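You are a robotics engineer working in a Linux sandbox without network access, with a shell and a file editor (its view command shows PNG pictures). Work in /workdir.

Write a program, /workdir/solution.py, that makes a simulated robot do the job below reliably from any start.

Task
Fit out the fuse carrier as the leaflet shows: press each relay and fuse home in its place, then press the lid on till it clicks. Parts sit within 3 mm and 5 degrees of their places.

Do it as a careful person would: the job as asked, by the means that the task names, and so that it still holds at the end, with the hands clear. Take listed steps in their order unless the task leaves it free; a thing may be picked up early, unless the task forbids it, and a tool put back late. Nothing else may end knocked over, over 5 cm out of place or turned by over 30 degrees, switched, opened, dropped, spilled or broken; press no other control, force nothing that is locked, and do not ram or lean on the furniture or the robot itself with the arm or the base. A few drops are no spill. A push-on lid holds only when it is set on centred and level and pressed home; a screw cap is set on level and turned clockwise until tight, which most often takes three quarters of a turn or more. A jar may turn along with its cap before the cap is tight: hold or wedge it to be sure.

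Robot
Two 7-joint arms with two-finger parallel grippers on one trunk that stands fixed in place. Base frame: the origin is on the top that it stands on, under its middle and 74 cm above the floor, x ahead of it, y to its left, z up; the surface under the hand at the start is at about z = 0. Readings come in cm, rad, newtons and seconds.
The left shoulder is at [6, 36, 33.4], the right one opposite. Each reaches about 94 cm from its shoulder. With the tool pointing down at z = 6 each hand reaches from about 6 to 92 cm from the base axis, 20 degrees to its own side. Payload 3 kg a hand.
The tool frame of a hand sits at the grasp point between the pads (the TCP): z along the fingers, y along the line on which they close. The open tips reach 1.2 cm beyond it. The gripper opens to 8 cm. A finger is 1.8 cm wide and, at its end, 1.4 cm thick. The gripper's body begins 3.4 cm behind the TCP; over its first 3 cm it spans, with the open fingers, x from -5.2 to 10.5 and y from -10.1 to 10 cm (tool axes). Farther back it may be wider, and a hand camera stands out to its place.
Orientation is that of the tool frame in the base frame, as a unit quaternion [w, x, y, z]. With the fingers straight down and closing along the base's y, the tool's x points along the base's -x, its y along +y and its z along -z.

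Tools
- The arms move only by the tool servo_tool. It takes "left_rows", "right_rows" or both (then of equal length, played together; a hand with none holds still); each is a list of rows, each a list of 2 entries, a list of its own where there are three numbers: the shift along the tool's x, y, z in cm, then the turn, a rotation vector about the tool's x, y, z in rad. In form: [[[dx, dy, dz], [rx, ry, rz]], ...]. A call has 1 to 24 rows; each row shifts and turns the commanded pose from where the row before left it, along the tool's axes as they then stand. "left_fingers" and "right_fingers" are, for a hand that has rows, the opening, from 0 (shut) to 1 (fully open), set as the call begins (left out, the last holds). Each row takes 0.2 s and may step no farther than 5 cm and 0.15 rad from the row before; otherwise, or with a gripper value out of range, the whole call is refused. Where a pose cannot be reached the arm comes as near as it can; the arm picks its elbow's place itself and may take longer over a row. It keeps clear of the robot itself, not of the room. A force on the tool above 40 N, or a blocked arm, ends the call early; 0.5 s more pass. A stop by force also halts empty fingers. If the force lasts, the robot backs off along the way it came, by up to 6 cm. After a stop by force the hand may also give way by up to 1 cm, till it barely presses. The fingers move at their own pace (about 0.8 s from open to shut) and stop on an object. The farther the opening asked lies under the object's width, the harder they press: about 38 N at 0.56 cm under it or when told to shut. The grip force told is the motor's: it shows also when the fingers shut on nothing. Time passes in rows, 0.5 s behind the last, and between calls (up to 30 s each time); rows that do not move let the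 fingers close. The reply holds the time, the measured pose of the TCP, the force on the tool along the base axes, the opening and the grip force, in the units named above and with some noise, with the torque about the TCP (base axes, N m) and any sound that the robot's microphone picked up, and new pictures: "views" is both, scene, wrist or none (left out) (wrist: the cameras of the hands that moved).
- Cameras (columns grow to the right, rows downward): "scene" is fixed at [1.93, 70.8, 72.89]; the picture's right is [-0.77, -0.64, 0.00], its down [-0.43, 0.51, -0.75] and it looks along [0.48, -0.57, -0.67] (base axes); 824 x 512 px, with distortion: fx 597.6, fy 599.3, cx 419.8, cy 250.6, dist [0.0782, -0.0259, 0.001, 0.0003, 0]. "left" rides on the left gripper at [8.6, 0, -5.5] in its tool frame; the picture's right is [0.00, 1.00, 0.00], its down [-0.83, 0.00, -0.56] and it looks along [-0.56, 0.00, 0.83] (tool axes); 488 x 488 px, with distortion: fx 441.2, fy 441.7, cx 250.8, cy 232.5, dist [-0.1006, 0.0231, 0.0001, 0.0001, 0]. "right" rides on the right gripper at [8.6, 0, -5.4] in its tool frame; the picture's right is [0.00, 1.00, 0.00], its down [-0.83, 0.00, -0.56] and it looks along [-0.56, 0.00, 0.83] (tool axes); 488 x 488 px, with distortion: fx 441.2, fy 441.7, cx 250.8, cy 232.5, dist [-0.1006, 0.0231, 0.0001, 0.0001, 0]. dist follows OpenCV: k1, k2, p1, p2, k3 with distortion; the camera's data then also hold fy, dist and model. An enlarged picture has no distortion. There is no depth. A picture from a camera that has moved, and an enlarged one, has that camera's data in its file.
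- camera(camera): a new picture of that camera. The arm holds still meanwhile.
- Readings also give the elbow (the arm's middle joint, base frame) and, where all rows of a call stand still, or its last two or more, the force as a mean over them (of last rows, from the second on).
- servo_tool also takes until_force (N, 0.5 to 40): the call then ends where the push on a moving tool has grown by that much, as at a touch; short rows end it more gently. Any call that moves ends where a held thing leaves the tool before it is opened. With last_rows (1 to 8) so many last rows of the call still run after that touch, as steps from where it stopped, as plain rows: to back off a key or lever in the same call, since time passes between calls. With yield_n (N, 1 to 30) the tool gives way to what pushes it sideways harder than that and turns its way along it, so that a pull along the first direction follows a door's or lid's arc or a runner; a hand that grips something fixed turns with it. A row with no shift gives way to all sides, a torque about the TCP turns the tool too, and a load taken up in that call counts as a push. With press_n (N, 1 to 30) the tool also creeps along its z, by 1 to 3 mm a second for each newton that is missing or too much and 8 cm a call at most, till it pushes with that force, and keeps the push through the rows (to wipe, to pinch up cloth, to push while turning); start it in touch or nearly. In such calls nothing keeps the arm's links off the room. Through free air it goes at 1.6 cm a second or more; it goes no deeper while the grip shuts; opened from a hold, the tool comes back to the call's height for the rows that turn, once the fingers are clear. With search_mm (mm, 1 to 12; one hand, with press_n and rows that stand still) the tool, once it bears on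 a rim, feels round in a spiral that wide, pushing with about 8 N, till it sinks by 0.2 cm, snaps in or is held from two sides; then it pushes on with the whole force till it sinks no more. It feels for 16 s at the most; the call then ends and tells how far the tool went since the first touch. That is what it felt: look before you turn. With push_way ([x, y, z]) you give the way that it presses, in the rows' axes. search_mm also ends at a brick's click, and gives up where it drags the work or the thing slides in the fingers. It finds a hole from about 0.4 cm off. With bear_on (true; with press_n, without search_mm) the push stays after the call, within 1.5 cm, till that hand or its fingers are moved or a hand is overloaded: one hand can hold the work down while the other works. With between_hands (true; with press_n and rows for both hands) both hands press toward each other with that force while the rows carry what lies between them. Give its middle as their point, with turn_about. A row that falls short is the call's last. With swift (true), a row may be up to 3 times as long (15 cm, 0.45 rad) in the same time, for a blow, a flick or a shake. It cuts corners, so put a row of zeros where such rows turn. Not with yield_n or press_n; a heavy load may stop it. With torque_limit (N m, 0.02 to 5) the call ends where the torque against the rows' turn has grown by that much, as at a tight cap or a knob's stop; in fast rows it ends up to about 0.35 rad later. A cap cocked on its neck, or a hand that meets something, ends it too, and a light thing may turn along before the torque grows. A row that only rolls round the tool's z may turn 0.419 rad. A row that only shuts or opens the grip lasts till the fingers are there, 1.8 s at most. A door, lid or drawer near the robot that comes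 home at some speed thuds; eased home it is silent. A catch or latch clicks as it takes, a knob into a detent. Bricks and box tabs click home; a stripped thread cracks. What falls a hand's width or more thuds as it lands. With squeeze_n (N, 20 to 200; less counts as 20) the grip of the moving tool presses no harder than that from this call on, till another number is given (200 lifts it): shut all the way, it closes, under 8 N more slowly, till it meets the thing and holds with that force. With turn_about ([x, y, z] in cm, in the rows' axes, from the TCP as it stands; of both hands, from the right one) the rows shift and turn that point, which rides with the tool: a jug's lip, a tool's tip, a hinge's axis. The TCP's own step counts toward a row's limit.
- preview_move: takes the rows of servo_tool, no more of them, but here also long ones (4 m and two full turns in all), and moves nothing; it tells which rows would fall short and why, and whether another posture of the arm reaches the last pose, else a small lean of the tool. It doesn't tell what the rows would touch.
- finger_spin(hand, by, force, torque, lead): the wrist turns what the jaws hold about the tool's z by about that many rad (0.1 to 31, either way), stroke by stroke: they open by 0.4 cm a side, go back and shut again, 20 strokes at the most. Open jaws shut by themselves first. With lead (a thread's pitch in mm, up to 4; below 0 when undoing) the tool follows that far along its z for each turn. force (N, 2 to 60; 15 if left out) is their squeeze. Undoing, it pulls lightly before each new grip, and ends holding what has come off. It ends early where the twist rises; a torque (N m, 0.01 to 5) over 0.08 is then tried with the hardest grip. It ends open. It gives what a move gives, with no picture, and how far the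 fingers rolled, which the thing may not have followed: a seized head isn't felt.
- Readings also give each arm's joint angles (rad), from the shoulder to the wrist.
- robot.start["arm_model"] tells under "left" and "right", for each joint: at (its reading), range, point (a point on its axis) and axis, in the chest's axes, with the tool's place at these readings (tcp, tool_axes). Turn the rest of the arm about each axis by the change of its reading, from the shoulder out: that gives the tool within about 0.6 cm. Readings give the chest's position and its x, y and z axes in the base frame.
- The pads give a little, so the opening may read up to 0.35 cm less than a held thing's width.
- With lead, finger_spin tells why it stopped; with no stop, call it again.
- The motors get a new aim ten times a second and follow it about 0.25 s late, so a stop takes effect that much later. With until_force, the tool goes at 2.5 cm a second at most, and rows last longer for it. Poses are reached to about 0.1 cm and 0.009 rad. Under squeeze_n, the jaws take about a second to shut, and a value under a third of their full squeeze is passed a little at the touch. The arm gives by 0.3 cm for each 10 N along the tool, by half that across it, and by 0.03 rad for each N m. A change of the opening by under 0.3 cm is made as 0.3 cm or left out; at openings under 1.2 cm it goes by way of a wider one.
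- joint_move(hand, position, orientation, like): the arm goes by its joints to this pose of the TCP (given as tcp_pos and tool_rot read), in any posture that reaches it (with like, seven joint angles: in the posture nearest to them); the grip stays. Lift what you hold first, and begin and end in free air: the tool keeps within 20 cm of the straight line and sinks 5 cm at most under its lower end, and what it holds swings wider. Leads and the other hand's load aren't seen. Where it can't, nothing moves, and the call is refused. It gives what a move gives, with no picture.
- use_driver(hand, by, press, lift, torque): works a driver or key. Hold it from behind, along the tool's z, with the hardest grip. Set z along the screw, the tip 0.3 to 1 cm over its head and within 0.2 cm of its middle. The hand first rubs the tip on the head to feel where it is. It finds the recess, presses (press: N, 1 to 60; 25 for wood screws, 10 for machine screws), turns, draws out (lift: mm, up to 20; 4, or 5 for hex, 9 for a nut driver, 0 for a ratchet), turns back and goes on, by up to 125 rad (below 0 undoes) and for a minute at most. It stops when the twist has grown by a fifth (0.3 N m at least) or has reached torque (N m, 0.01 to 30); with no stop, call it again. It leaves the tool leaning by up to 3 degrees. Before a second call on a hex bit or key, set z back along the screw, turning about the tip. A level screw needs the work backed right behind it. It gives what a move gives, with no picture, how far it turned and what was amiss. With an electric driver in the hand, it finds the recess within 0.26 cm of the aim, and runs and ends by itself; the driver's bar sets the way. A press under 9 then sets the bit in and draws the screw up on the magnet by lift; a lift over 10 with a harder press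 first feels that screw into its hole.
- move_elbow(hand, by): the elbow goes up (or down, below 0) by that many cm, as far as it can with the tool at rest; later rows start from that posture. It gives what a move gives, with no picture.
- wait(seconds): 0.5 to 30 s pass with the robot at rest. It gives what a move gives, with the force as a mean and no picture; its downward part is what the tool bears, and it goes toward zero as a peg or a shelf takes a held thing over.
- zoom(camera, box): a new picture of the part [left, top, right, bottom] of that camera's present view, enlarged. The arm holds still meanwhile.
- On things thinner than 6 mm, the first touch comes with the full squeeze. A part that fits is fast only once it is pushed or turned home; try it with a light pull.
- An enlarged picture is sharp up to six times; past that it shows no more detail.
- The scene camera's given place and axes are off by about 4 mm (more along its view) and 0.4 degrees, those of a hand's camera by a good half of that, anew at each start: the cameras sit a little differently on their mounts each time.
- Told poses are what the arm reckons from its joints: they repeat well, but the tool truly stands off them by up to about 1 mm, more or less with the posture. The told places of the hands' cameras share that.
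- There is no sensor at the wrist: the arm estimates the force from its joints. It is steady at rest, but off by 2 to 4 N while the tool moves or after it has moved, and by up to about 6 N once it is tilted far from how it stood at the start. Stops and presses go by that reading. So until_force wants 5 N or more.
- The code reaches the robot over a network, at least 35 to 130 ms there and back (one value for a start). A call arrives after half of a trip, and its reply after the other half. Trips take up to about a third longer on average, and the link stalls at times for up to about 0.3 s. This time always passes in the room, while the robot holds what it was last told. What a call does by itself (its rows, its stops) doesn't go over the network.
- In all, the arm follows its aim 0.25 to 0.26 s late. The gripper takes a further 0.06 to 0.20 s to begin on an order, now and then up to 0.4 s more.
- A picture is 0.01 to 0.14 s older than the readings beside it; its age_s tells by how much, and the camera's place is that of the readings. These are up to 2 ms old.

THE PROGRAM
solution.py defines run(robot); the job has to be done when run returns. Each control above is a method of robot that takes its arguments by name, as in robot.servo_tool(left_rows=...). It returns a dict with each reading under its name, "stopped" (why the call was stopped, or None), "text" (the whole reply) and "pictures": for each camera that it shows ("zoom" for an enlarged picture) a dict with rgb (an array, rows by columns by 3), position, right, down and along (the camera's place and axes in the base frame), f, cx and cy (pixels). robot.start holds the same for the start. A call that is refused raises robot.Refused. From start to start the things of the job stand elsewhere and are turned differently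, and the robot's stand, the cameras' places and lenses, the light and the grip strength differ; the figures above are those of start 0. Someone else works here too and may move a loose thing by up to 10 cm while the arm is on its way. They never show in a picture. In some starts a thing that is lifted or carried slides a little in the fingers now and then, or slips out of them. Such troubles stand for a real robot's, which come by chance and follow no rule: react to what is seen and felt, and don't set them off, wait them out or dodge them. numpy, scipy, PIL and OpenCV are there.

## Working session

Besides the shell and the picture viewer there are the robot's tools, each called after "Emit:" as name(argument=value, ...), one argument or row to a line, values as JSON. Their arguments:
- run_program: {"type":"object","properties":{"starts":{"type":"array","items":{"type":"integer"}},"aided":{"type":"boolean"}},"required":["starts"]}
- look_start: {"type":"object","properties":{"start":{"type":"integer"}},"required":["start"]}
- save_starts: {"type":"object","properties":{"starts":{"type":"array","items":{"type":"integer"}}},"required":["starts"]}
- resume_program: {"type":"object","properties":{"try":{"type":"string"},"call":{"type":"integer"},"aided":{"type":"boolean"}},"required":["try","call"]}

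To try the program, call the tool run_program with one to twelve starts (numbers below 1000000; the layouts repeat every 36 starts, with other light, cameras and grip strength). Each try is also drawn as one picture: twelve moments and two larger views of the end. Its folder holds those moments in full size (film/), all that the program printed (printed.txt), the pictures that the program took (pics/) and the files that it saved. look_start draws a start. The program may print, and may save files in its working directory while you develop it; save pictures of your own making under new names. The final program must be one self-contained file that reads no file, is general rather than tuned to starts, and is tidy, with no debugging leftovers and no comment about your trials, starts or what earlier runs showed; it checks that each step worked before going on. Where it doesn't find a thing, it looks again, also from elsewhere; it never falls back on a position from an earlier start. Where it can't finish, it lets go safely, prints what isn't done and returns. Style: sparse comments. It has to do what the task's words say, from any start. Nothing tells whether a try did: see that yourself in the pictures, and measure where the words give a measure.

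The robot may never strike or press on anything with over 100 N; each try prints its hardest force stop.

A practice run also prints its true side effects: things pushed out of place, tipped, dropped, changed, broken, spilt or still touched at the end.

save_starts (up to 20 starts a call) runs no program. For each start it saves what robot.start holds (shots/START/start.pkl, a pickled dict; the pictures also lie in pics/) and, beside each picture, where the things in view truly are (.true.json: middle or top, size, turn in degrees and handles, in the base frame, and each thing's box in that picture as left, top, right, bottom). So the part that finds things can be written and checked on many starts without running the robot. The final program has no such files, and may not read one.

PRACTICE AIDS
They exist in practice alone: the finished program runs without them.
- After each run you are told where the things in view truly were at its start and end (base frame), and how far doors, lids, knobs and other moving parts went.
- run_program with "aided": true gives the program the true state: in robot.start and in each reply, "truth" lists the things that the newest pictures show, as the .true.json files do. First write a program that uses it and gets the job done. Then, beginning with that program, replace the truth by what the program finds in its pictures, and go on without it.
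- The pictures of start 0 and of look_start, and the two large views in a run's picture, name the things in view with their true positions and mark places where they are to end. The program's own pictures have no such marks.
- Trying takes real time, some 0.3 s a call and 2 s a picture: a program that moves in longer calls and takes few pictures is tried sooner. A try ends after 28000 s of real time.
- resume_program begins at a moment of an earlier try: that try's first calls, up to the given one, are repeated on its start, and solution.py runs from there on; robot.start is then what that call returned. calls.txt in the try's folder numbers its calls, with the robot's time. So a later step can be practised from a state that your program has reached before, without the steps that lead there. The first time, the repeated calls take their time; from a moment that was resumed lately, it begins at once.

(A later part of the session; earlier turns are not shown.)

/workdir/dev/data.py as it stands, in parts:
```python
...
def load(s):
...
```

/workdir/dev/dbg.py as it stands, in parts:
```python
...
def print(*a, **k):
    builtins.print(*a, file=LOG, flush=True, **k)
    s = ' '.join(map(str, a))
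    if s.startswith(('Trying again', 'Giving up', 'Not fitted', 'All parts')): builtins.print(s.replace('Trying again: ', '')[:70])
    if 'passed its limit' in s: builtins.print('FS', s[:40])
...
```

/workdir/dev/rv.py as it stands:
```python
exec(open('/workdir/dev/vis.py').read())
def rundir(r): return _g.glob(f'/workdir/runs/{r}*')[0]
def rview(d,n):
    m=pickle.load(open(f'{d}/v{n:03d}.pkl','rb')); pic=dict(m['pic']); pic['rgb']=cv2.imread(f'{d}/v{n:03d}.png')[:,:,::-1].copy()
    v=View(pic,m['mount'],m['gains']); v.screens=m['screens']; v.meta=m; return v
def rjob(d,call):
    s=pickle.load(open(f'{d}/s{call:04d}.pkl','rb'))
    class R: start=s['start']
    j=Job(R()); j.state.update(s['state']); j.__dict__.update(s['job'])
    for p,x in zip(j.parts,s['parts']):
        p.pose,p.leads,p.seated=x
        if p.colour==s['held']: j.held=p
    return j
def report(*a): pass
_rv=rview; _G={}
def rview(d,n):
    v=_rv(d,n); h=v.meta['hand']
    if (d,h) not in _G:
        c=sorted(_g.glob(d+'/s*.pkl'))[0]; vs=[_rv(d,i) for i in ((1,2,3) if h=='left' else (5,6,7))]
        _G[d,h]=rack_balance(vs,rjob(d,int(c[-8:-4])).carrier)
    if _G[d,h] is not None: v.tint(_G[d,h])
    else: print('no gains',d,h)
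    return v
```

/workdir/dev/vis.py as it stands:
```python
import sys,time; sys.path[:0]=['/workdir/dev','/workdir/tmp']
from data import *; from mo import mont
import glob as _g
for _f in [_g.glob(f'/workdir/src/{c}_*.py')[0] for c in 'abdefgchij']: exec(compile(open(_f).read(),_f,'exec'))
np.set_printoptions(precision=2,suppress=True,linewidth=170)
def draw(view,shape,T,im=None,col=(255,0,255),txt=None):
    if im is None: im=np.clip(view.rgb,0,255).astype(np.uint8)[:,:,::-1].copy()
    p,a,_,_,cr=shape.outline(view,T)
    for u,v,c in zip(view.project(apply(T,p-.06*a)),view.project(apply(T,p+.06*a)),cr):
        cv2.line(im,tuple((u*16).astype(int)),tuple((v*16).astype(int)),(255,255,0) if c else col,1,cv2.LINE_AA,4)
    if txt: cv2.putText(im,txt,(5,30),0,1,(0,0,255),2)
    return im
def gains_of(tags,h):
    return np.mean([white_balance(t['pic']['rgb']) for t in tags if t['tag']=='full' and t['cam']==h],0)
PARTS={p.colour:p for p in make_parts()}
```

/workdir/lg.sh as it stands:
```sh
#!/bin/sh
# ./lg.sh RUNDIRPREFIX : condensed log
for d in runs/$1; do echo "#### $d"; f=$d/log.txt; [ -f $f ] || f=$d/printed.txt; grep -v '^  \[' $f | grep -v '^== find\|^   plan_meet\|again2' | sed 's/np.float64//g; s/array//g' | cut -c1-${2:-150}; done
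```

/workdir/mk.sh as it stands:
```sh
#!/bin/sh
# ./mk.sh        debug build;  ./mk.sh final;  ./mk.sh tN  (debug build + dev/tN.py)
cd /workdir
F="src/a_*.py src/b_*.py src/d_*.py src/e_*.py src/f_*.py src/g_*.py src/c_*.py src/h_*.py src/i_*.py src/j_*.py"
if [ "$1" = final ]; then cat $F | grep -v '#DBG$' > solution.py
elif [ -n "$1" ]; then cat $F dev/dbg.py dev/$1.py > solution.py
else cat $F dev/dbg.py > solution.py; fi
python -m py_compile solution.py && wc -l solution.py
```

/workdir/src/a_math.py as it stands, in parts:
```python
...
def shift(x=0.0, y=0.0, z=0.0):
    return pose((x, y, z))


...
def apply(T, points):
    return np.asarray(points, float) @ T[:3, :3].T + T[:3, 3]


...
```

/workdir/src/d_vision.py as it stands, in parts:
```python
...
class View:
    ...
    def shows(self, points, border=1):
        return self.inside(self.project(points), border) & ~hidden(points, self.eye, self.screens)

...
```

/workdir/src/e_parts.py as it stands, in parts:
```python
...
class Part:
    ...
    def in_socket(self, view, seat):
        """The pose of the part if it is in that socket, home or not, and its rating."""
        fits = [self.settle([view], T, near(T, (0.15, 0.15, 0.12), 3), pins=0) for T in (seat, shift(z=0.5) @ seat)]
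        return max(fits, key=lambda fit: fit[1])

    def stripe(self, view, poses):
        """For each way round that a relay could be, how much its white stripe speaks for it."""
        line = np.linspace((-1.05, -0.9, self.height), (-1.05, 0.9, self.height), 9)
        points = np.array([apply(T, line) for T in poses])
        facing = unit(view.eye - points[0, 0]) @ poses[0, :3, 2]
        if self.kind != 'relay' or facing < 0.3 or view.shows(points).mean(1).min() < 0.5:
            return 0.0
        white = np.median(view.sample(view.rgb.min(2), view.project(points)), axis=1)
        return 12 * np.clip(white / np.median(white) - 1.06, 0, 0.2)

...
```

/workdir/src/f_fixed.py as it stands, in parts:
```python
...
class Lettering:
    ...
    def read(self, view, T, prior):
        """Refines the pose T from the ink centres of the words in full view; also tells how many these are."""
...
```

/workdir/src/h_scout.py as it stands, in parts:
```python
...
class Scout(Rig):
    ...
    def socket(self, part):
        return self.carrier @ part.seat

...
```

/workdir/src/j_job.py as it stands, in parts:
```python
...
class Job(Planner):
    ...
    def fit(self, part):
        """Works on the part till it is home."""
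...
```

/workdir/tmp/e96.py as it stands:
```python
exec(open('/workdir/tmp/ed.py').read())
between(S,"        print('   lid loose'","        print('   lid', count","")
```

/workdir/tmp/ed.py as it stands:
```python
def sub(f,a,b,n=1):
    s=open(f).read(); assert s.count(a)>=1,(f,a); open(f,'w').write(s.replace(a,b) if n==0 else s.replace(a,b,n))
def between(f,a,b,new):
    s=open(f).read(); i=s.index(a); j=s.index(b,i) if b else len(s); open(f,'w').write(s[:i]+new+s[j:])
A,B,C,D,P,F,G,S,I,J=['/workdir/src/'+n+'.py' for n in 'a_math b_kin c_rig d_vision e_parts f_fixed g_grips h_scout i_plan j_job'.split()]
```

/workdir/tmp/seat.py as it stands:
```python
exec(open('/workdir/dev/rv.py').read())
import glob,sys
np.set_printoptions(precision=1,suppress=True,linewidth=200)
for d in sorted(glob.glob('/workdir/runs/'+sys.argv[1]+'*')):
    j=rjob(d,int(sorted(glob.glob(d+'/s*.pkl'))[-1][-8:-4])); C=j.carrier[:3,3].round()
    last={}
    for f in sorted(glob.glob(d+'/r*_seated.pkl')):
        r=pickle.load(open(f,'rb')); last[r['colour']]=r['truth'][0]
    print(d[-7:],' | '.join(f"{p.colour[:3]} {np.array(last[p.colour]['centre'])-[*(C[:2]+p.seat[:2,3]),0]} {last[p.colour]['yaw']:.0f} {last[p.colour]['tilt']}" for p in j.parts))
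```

```bash
cd /workdir && export OMP_NUM_THREADS=1 && cat > tmp/s9.py <<'E'
exec(open('/workdir/dev/rv.py').read())
import glob,time,re
np.set_printoptions(precision=2,suppress=True,linewidth=200)
pos=[];neg=[]
for d in sorted(glob.glob('/workdir/runs/032*')+glob.glob('/workdir/runs/031*')):
    ss=sorted(glob.glob(d+'/s*.pkl')); j=rjob(d,int(ss[-1][-8:-4])); p=j.parts[2]
    for f in sorted(glob.glob(d+'/r*_seated.pkl')):
        r=pickle.load(open(f,'rb')); n=int(f.split('/')[-1][1:4])
        if r['colour']=='grey':
            v=rview(d,n); T=r['T']; pos.append((round(r['rating'],2),np.ravel(p.stripe(v,np.array([T@w for w in p.turns])))[0].round(1)))
        if r['colour']=='yellow':
            v=rview(d,n); 
            for q in (p,):
                T,rt=q.in_socket(v,j.socket(j.parts[0])); neg.append(('y',round(rt,2),np.ravel(q.stripe(v,np.array([T@w for w in q.turns])))[0].round(1)))
            for k in range(n-1,n-4,-1):
                v=rview(d,k)
                if v.f<600 and v.shows(apply(j.socket(p),p.corners[:8]+[0,0,.1]),5).all():
                    T,rt=p.in_socket(v,j.socket(p)); neg.append(('e',round(rt,2),np.ravel(p.stripe(v,np.array([T@w for w in p.turns])))[0].round(1)))
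print([tuple(map(float,x)) for x in sorted(pos)]); print([(a,float(b),float(c)) for a,b,c in sorted(neg)])
E
python tmp/s9.py
```

```text
[(0.24, 2.4000000953674316), (0.37, 2.4000000953674316), (0.4, 2.4000000953674316), (0.41, 2.4000000953674316), (0.41, 2.4000000953674316), (0.42, 2.4000000953674316), (0.42, 2.4000000953674316), (0.43, 2.4000000953674316), (0.43, 2.4000000953674316), (0.44, 2.4000000953674316), (0.44, 2.4000000953674316), (0.47, 2.4000000953674316), (0.48, 2.4000000953674316), (0.48, 2.4000000953674316), (0.51, 2.4000000953674316), (0.52, 2.4000000953674316), (0.53, 2.4000000953674316), (0.55, 2.4000000953674316), (0.56, 2.4000000953674316), (0.56, 2.4000000953674316), (0.58, 2.4000000953674316), (0.58, 2.4000000953674316), (0.58, 2.4000000953674316), (0.59, 2.4000000953674316), (0.59, 2.4000000953674316), (0.6, 2.4000000953674316), (0.6, 2.4000000953674316), (0.62, 2.4000000953674316), (0.62, 2.4000000953674316), (0.62, 2.4000000953674316), (0.79, 2.4000000953674316), (0.83, 2.4000000953674316), (0.84, 2.4000000953674316), (0.85, 2.4000000953674316), (0.87, 2.4000000953674316)]
[('e', -0.46, 2.4000000953674316), ('e', 0.02, 2.4000000953674316), ('e', 0.1, 2.4000000953674316), ('e', 0.22, 0.699999988079071), ('e', 0.25, 0.0), ('e', 0.28, 0.0), ('e', 0.29, 0.0), ('e', 0.3, 0.0), ('e', 0.31, 0.0), ('e', 0.31, 0.0), ('e', 0.32, 0.0), ('e', 0.32, 0.0), ('e', 0.34, 0.0), ('e', 0.36, 0.0), ('e', 0.37, 0.0), ('e', 0.37, 0.0), ('e', 0.39, 0.0), ('e', 0.39, 0.0), ('e', 0.39, 0.0), ('e', 0.41, 0.0), ('e', 0.41, 0.0), ('e', 0.46, 0.0), ('e', 0.46, 0.0), ('y', -0.49, 0.0), ('y', -0.49, 2.4000000953674316), ('y', -0.49, 2.4000000953674316), ('y', -0.49, 2.4000000953674316), ('y', -0.48, 0.0), ('y', -0.48, 2.4000000953674316), ('y', -0.48, 2.4000000953674316), ('y',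 -0.48, 2.4000000953674316), ('y', -0.48, 2.4000000953674316), ('y', -0.47, 0.0), ('y', -0.47, 2.4000000953674316), ('y', -0.45, 0.4000000059604645), ('y', -0.44, 2.4000000953674316), ('y', -0.43, 2.4000000953674316), ('y', -0.41, 2.4000000953674316), ('y', -0.4, 0.0), ('y', -0.4, 0.0), ('y', -0.4, 0.10000000149011612), ('y', -0.39, 0.0), ('y', -0.39, 0.0), ('y', -0.37, 0.5), ('y', -0.35, 0.20000000298023224), ('y', -0.33, 1.399999976158142)]
```

```bash
cd /workdir && export OMP_NUM_THREADS=1 && cat > tmp/e97.py <<'E'
exec(open('/workdir/tmp/ed.py').read())
sub(P,"""for T in (seat, shift(z=0.5) @ seat)]
        return max(fits, key=lambda fit: fit[1])
""","""for T in (seat, shift(z=0.5) @ seat)]
        T, rating = max(fits, key=lambda fit: fit[1])
        return T, rating + 0.17 * self.stripe(view, T @ np.array(self.turns))[0]
""")
sub(P,"how much its white stripe speaks for it.","how much its white stripe speaks for or against it.")
sub(P,"""            return 0.0
        white =""","""            return np.zeros(len(poses))
        white =""")
sub(P,"return 12 * np.clip(white / np.median(white) - 1.06, 0, 0.2)","return 12 * np.clip(white / np.median(white) - 1.16, -0.1, 0.1)")
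E
python tmp/e97.py && ./mk.sh && cat > tmp/s10.py <<'E'
exec(open('/workdir/dev/rv.py').read())
import glob,time,re
R={}
for d in sorted(glob.glob('/workdir/runs/032*')+glob.glob('/workdir/runs/031*')):
    ss=sorted(glob.glob(d+'/s*.pkl')); j=rjob(d,int(ss[-1][-8:-4]))
    for f in sorted(glob.glob(d+'/r*_seated.pkl')):
        r=pickle.load(open(f,'rb')); n=int(f.split('/')[-1][1:4]); p=[p for p in j.parts if p.colour==r['colour']][0]
        R.setdefault(p.colour,[]).append(round(float(p.in_socket(rview(d,n),j.socket(p))[1]),2))
        if r['colour']=='yellow':
            for k in range(n-1,n-4,-1):
                v=rview(d,k)
                for q in j.parts[1:]:
                  if v.f<600 and v.shows(apply(j.socket(q),q.corners[:8]+[0,0,.1]),5).all(): R.setdefault('empty '+q.colour,[]).append(round(float(q.in_socket(v,j.socket(q))[1]),2))
for k,v in R.items(): print(k,sorted(v)[:4],sorted(v)[-4:])
E
python tmp/s10.py
```

```text
2386 solution.py
yellow [1.09, 1.13, 1.13, 1.13] [1.19, 1.25, 1.26, 1.31]
empty green [-0.78, -0.78, -0.77, -0.77] [-0.75, -0.74, -0.38, -0.35]
empty grey [-0.25, 0.05, 0.08, 0.09] [0.23, 0.25, 0.25, 0.3]
empty blue [-0.64, -0.64, -0.64, -0.64] [-0.63, -0.54, -0.52, -0.52]
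green [0.93, 0.94, 0.94, 0.95] [1.19, 1.21, 1.22, 1.23]
grey [0.44, 0.57, 0.61, 0.61] [1.04, 1.05, 1.06, 1.07]
blue [0.77, 0.8, 0.84, 0.85] [1.03, 1.04, 1.06, 1.07]
red [0.75, 0.76, 0.82, 0.92] [1.05, 1.05, 1.07, 1.08]
orange [0.77, 0.79, 0.83, 0.86] [1.1, 1.11, 1.12, 1.13]
empty orange [-0.52, -0.52] [-0.52, -0.52]
empty red [-0.56] [-0.56]
```

Emit:
run_program(
  starts=[72,73,83,85,79,84,87,88,89,90,91,92],
  aided=true,
)

```text
start 72: the program ran to its end; ended at 635 s after 544 calls; force stops 0; side effects: none; picture: runs/038_start72/film.png
truly, at the start (base frame, cm): green fan relay middle [34.1, 41.1, 1.4], turned -33.0 degrees; yellow fuel relay middle [38.8, -5.7, 1.5], turned 0.0 degrees; grey horn relay middle [36.7, 31.5, 1.4], turned 9.0 degrees; red maxi fuse middle [15.4, -21.6, 0.4], turned -87.0 degrees; blue maxi fuse middle [35.3, 14.0, 0.8], turned 153.0 degrees; orange maxi fuse middle [40.4, 9.5, 0.4], turned 52.0 degrees; fuse carrier lid middle [39.6, -28.4, 3.1], turned 106.0 degrees; leaflet middle [55.0, 13.4, 13.3], turned -90.0 degrees
truly, at the end (base frame, cm): fuse carrier lid middle [30.0, 3.0, 6.2], turned 90.0 degrees; drive gear middle [25.0, -101.0, 3.7], turned -77.0 degrees
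the right arm could not travel: the right arm did not arrive (stopped 
the orange 40 A fuse has slipped out
All parts are home and the lid has clicked shut.

start 73: the program ran to its end; ended at 947 s after 729 calls; force stops 1, the hardest at 40 N; side effects: none; picture: runs/038_start73/film.png
truly, at the start (base frame, cm): green fan relay middle [31.4, 35.2, 1.4], turned -74.0 degrees; yellow fuel relay middle [25.4, 14.5, 1.8], turned 90.0 degrees; grey horn relay middle [10.0, 15.4, 1.4], turned 21.0 degrees; red maxi fuse middle [48.1, -8.8, 0.4], turned -132.0 degrees; blue maxi fuse middle [18.3, -0.5, 0.4], turned 162.0 degrees; orange maxi fuse middle [37.7, -7.3, 0.7], turned 5.0 degrees; fuse carrier lid middle [48.6, -23.0, 3.1], turned -60.0 degrees; leaflet middle [47.6, 18.0, 13.3], turned -86.0 degrees
truly, at the end (base frame, cm): fuse carrier lid middle [30.0, 3.0, 6.2], turned -90.0 degrees; drive gear middle [25.0, -101.0, 3.7], turned -77.0 degrees
the grey HORN relay has slipped out
the left arm could not travel: the left arm did not arrive (stopped (l
the blue 60 A fuse has slipped out
the blue 60 A fuse has slipped out
FS   [536] se r {'until': 10.0} [59.41, -8.
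the right arm could not travel: the right arm did not arrive (stopped 
the red 50 A fuse has slipped out
the red 50 A fuse is not where it was
the red 50 A fuse is not where it was
the right arm has no posture for that place
the right arm has no posture for that place
the right arm could not travel: the right arm did not arrive (stopped 
the lid has slipped out
the right arm could not travel: the right arm did not arrive (stopped 
the lid has slipped out
All parts are home and the lid has clicked shut.

start 83: the program ran to its end; ended at 711 s after 560 calls; force stops 0; side effects: none; picture: runs/038_start83/film.png
truly, at the start (base frame, cm): green fan relay middle [37.5, -3.4, 1.8], turned 0.0 degrees; yellow fuel relay middle [34.8, 15.4, 1.4], turned 104.0 degrees; grey horn relay middle [19.0, 14.2, 1.4], turned -9.0 degrees; red maxi fuse middle [31.3, -20.9, 0.4], turned 0.0 degrees; blue maxi fuse middle [18.5, -17.8, 0.4], turned -133.0 degrees; orange maxi fuse middle [16.9, -27.4, 0.4], turned -86.0 degrees; fuse carrier lid middle [39.8, -34.0, 3.1], turned -6.0 degrees; leaflet middle [53.9, 3.2, 13.3], turned -78.0 degrees
truly, at the end (base frame, cm): fuse carrier lid middle [30.0, -7.0, 6.2], turned -90.0 degrees
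the right arm has no posture for that place
the left arm has no posture for that place
All parts are home and the lid has clicked shut.

start 85: the program ran to its end; ended at 736 s after 558 calls; force stops 0; side effects: none; picture: runs/038_start85/film.png
truly, at the start (base frame, cm): green fan relay middle [36.8, 28.1, 1.4], turned -85.0 degrees; yellow fuel relay middle [33.5, 37.9, 1.4], turned 111.0 degrees; grey horn relay middle [36.1, 18.2, 1.4], turned 70.0 degrees; red maxi fuse middle [25.5, -8.9, 0.6], turned 121.0 degrees; blue maxi fuse middle [35.4, -17.3, 0.4], turned 90.0 degrees; fuse carrier lid middle [47.3, -21.1, 3.1], turned 100.0 degrees; leaflet middle [54.6, 14.5, 13.3], turned -79.0 degrees
truly, at the end (base frame, cm): fuse carrier lid middle [30.0, 3.0, 6.2], turned 90.0 degrees; drive gear middle [25.0, -101.0, 3.7], turned -77.0 degrees
the grey HORN relay has slipped out
All parts are home and the lid has clicked shut.

start 79: the program ran to its end; ended at 814 s after 630 calls; force stops 1, the hardest at 41 N; side effects: none; picture: runs/038_start79/film.png
truly, at the start (base frame, cm): green fan relay middle [12.5, -20.2, 1.8], turned -180.0 degrees; red maxi fuse middle [23.7, -28.7, 0.4], turned 31.0 degrees; orange maxi fuse middle [1.7, -19.4, 0.4], turned 124.0 degrees; fuse carrier lid middle [36.4, -44.1, 3.1], turned -39.0 degrees; leaflet middle [43.7, -2.5, 13.3], turned -105.0 degrees
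truly, at the end (base frame, cm): fuse carrier lid middle [20.0, -12.0, 6.2], turned 90.0 degrees
the right hand did not close squarely on the blue 60 A fuse
FS   [587] se r {'until': 26.0} [17.24, -7.
All parts are home and the lid has clicked shut.

start 84: the program ran to its end; ended at 856 s after 694 calls; force stops 0; side effects: none; picture: runs/038_start84/film.png
truly, at the start (base frame, cm): green fan relay middle [16.8, 6.5, 1.4], turned -109.0 degrees; yellow fuel relay middle [36.0, 36.4, 1.4], turned -125.0 degrees; grey horn relay middle [39.9, 21.9, 1.4], turned -157.0 degrees; red maxi fuse middle [29.3, -36.0, 0.4], turned -149.0 degrees; blue maxi fuse middle [13.0, -11.2, 0.4], turned 86.0 degrees; orange maxi fuse middle [38.8, -1.4, 0.4], turned 45.0 degrees; fuse carrier lid middle [36.6, -20.5, 3.1], turned -2.0 degrees; leaflet middle [58.7, 0.7, 13.3], turned -91.0 degrees
truly, at the end (base frame, cm): fuse carrier lid middle [30.0, 3.0, 6.2], turned 90.0 degrees; drive gear middle [25.0, -101.0, 3.7], turned -77.0 degrees
the right arm could not travel: the right arm did not arrive (stopped 
the grey HORN relay has slipped out
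the blue 60 A fuse has slipped out
the right hand did not close squarely on the red 50 A fuse
the right arm could not travel: the right arm did not arrive (stopped 
the red 50 A fuse has slipped out
the lid has slipped out
All parts are home and the lid has clicked shut.

start 87: the program ran to its end; ended at 676 s after 539 calls; force stops 0; side effects: none; picture: runs/038_start87/film.png
truly, at the start (base frame, cm): yellow fuel relay middle [33.5, 19.2, 1.4], turned 64.0 degrees; grey horn relay middle [20.2, 21.4, 1.4], turned 169.0 degrees; red maxi fuse middle [22.5, 6.0, 0.7], turned -12.0 degrees; blue maxi fuse middle [27.8, -12.4, 0.4], turned 95.0 degrees; orange maxi fuse middle [17.1, 6.2, 0.4], turned -54.0 degrees; fuse carrier lid middle [41.7, -20.5, 3.1], turned 180.0 degrees; leaflet middle [52.6, 14.6, 13.3], turned -81.0 degrees
truly, at the end (base frame, cm): fuse carrier lid middle [30.0, 3.0, 6.2], turned 90.0 degrees; drive gear middle [25.0, -101.0, 3.7], turned -77.0 degrees
the green FAN relay is not where it was
All parts are home and the lid has clicked shut.

start 88: the program ran to its end; ended at 731 s after 553 calls; force stops 1, the hardest at 40 N; side effects: none; picture: runs/038_start88/film.png
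truly, at the start (base frame, cm): green fan relay middle [13.6, 18.0, 1.4], turned 106.0 degrees; yellow fuel relay middle [27.4, -0.8, 1.4], turned -41.0 degrees; grey horn relay middle [27.4, 23.2, 1.9], turned 40.0 degrees; red maxi fuse middle [33.8, -2.0, 0.4], turned 93.0 degrees; blue maxi fuse middle [18.5, -24.5, 0.4], turned 174.0 degrees; orange maxi fuse middle [14.9, 9.7, 0.4], turned 98.0 degrees; fuse carrier lid middle [40.0, -14.8, 3.1], turned 133.0 degrees; leaflet middle [54.9, 27.0, 13.3], turned -77.0 degrees
truly, at the end (base frame, cm): fuse carrier lid middle [30.0, 13.0, 6.2], turned 90.0 degrees; drive gear middle [25.0, -91.0, 3.7], turned -77.0 degrees; idler gear middle [25.0, -98.5, 3.2], turned -77.0 degrees; pump cover middle [35.5, -99.5, 2.3], turned -90.0 degrees
FS   [237] se r {'until': 14.0, 'press': 6.
All parts are home and the lid has clicked shut.

start 89: the program ran to its end; ended at 813 s after 626 calls; force stops 1, the hardest at 40 N; side effects: none; picture: runs/038_start89/film.png
truly, at the start (base frame, cm): green fan relay middle [12.0, 9.5, 1.4], turned -41.0 degrees; yellow fuel relay middle [35.6, 16.7, 1.4], turned -29.0 degrees; grey horn relay middle [14.3, 22.8, 1.4], turned 20.0 degrees; red maxi fuse middle [38.4, -4.2, 0.6], turned -158.0 degrees; blue maxi fuse middle [19.6, 11.6, 0.4], turned -141.0 degrees; fuse carrier lid middle [35.8, -19.4, 3.1], turned -171.0 degrees; leaflet middle [56.6, 16.3, 13.3], turned -103.0 degrees
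truly, at the end (base frame, cm): fuse carrier lid middle [30.0, 3.0, 6.2], turned -90.0 degrees; drive gear middle [25.0, -101.0, 3.7], turned -77.0 degrees
the right arm could not travel: the right arm did not arrive (stopped 
the yellow FUEL relay has slipped out
the left arm could not travel: the left arm did not arrive (stopped (l
the yellow FUEL relay has slipped out
the grey HORN relay has slipped out
FS   [543] se l {'until': 14.0, 'press': 5.
All parts are home and the lid has clicked shut.

start 90: the program ran to its end; ended at 632 s after 505 calls; force stops 0; side effects: none; picture: runs/038_start90/film.png
truly, at the start (base frame, cm): green fan relay middle [14.1, -13.5, 1.4], turned 118.0 degrees; yellow fuel relay middle [32.0, 5.0, 1.7], turned 90.0 degrees; grey horn relay middle [11.1, 16.5, 1.4], turned 81.0 degrees; red maxi fuse middle [24.0, -49.4, 0.4], turned 17.0 degrees; blue maxi fuse middle [19.5, -13.5, 0.4], turned 61.0 degrees; orange maxi fuse middle [17.2, -6.1, 0.4], turned -39.0 degrees; fuse carrier lid middle [43.2, -32.5, 3.1], turned -54.0 degrees; leaflet middle [51.3, 1.6, 13.3], turned -73.0 degrees
truly, at the end (base frame, cm): fuse carrier lid middle [30.0, -7.0, 6.2], turned -90.0 degrees
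the right arm has no posture for that place
the right arm has no posture for that place
All parts are home and the lid has clicked shut.

start 91: the program ran to its end; ended at 642 s after 531 calls; force stops 1, the hardest at 40 N; side effects: none; picture: runs/038_start91/film.png
truly, at the start (base frame, cm): green fan relay middle [35.4, 14.6, 1.7], turned 90.0 degrees; yellow fuel relay middle [43.3, 12.4, 1.4], turned 11.0 degrees; grey horn relay middle [13.8, 22.4, 1.4], turned -161.0 degrees; red maxi fuse middle [7.5, -7.0, 0.4], turned 89.0 degrees; blue maxi fuse middle [16.4, -0.5, 0.4], turned -104.0 degrees; orange maxi fuse middle [37.3, -4.3, 0.8], turned -6.0 degrees; fuse carrier lid middle [36.8, -27.0, 3.1], turned 47.0 degrees; leaflet middle [59.2, 4.7, 13.3], turned -89.0 degrees
truly, at the end (base frame, cm): yellow fuel relay middle [32.4, 3.0, 5.2], turned -90.0 degrees; fuse carrier lid middle [30.0, 3.0, 6.2], turned 90.0 degrees; drive gear middle [25.0, -101.0, 3.7], turned -77.0 degrees
FS   [478] se l {'until': 14.0, 'press': 5.
All parts are home and the lid has clicked shut.

start 92: the program ran to its end; ended at 689 s after 524 calls; force stops 0; side effects: none; picture: runs/038_start92/film.png
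truly, at the start (base frame, cm): green fan relay middle [12.8, -3.3, 1.4], turned -175.0 degrees; yellow fuel relay middle [5.0, 20.6, 1.4], turned 139.0 degrees; grey horn relay middle [16.6, 7.7, 1.4], turned 130.0 degrees; red maxi fuse middle [27.8, -13.5, 0.7], turned -56.0 degrees; blue maxi fuse middle [35.3, -2.1, 0.4], turned 134.0 degrees; orange maxi fuse middle [11.1, -14.9, 0.4], turned 101.0 degrees; fuse carrier lid middle [33.2, -35.7, 3.1], turned 12.0 degrees; leaflet middle [49.6, 5.6, 13.3], turned -88.0 degrees
truly, at the end (base frame, cm): fuse carrier lid middle [25.0, -2.0, 6.2], turned 90.0 degrees
the right arm has no posture for that place
All parts are home and the lid has clicked shut.
```

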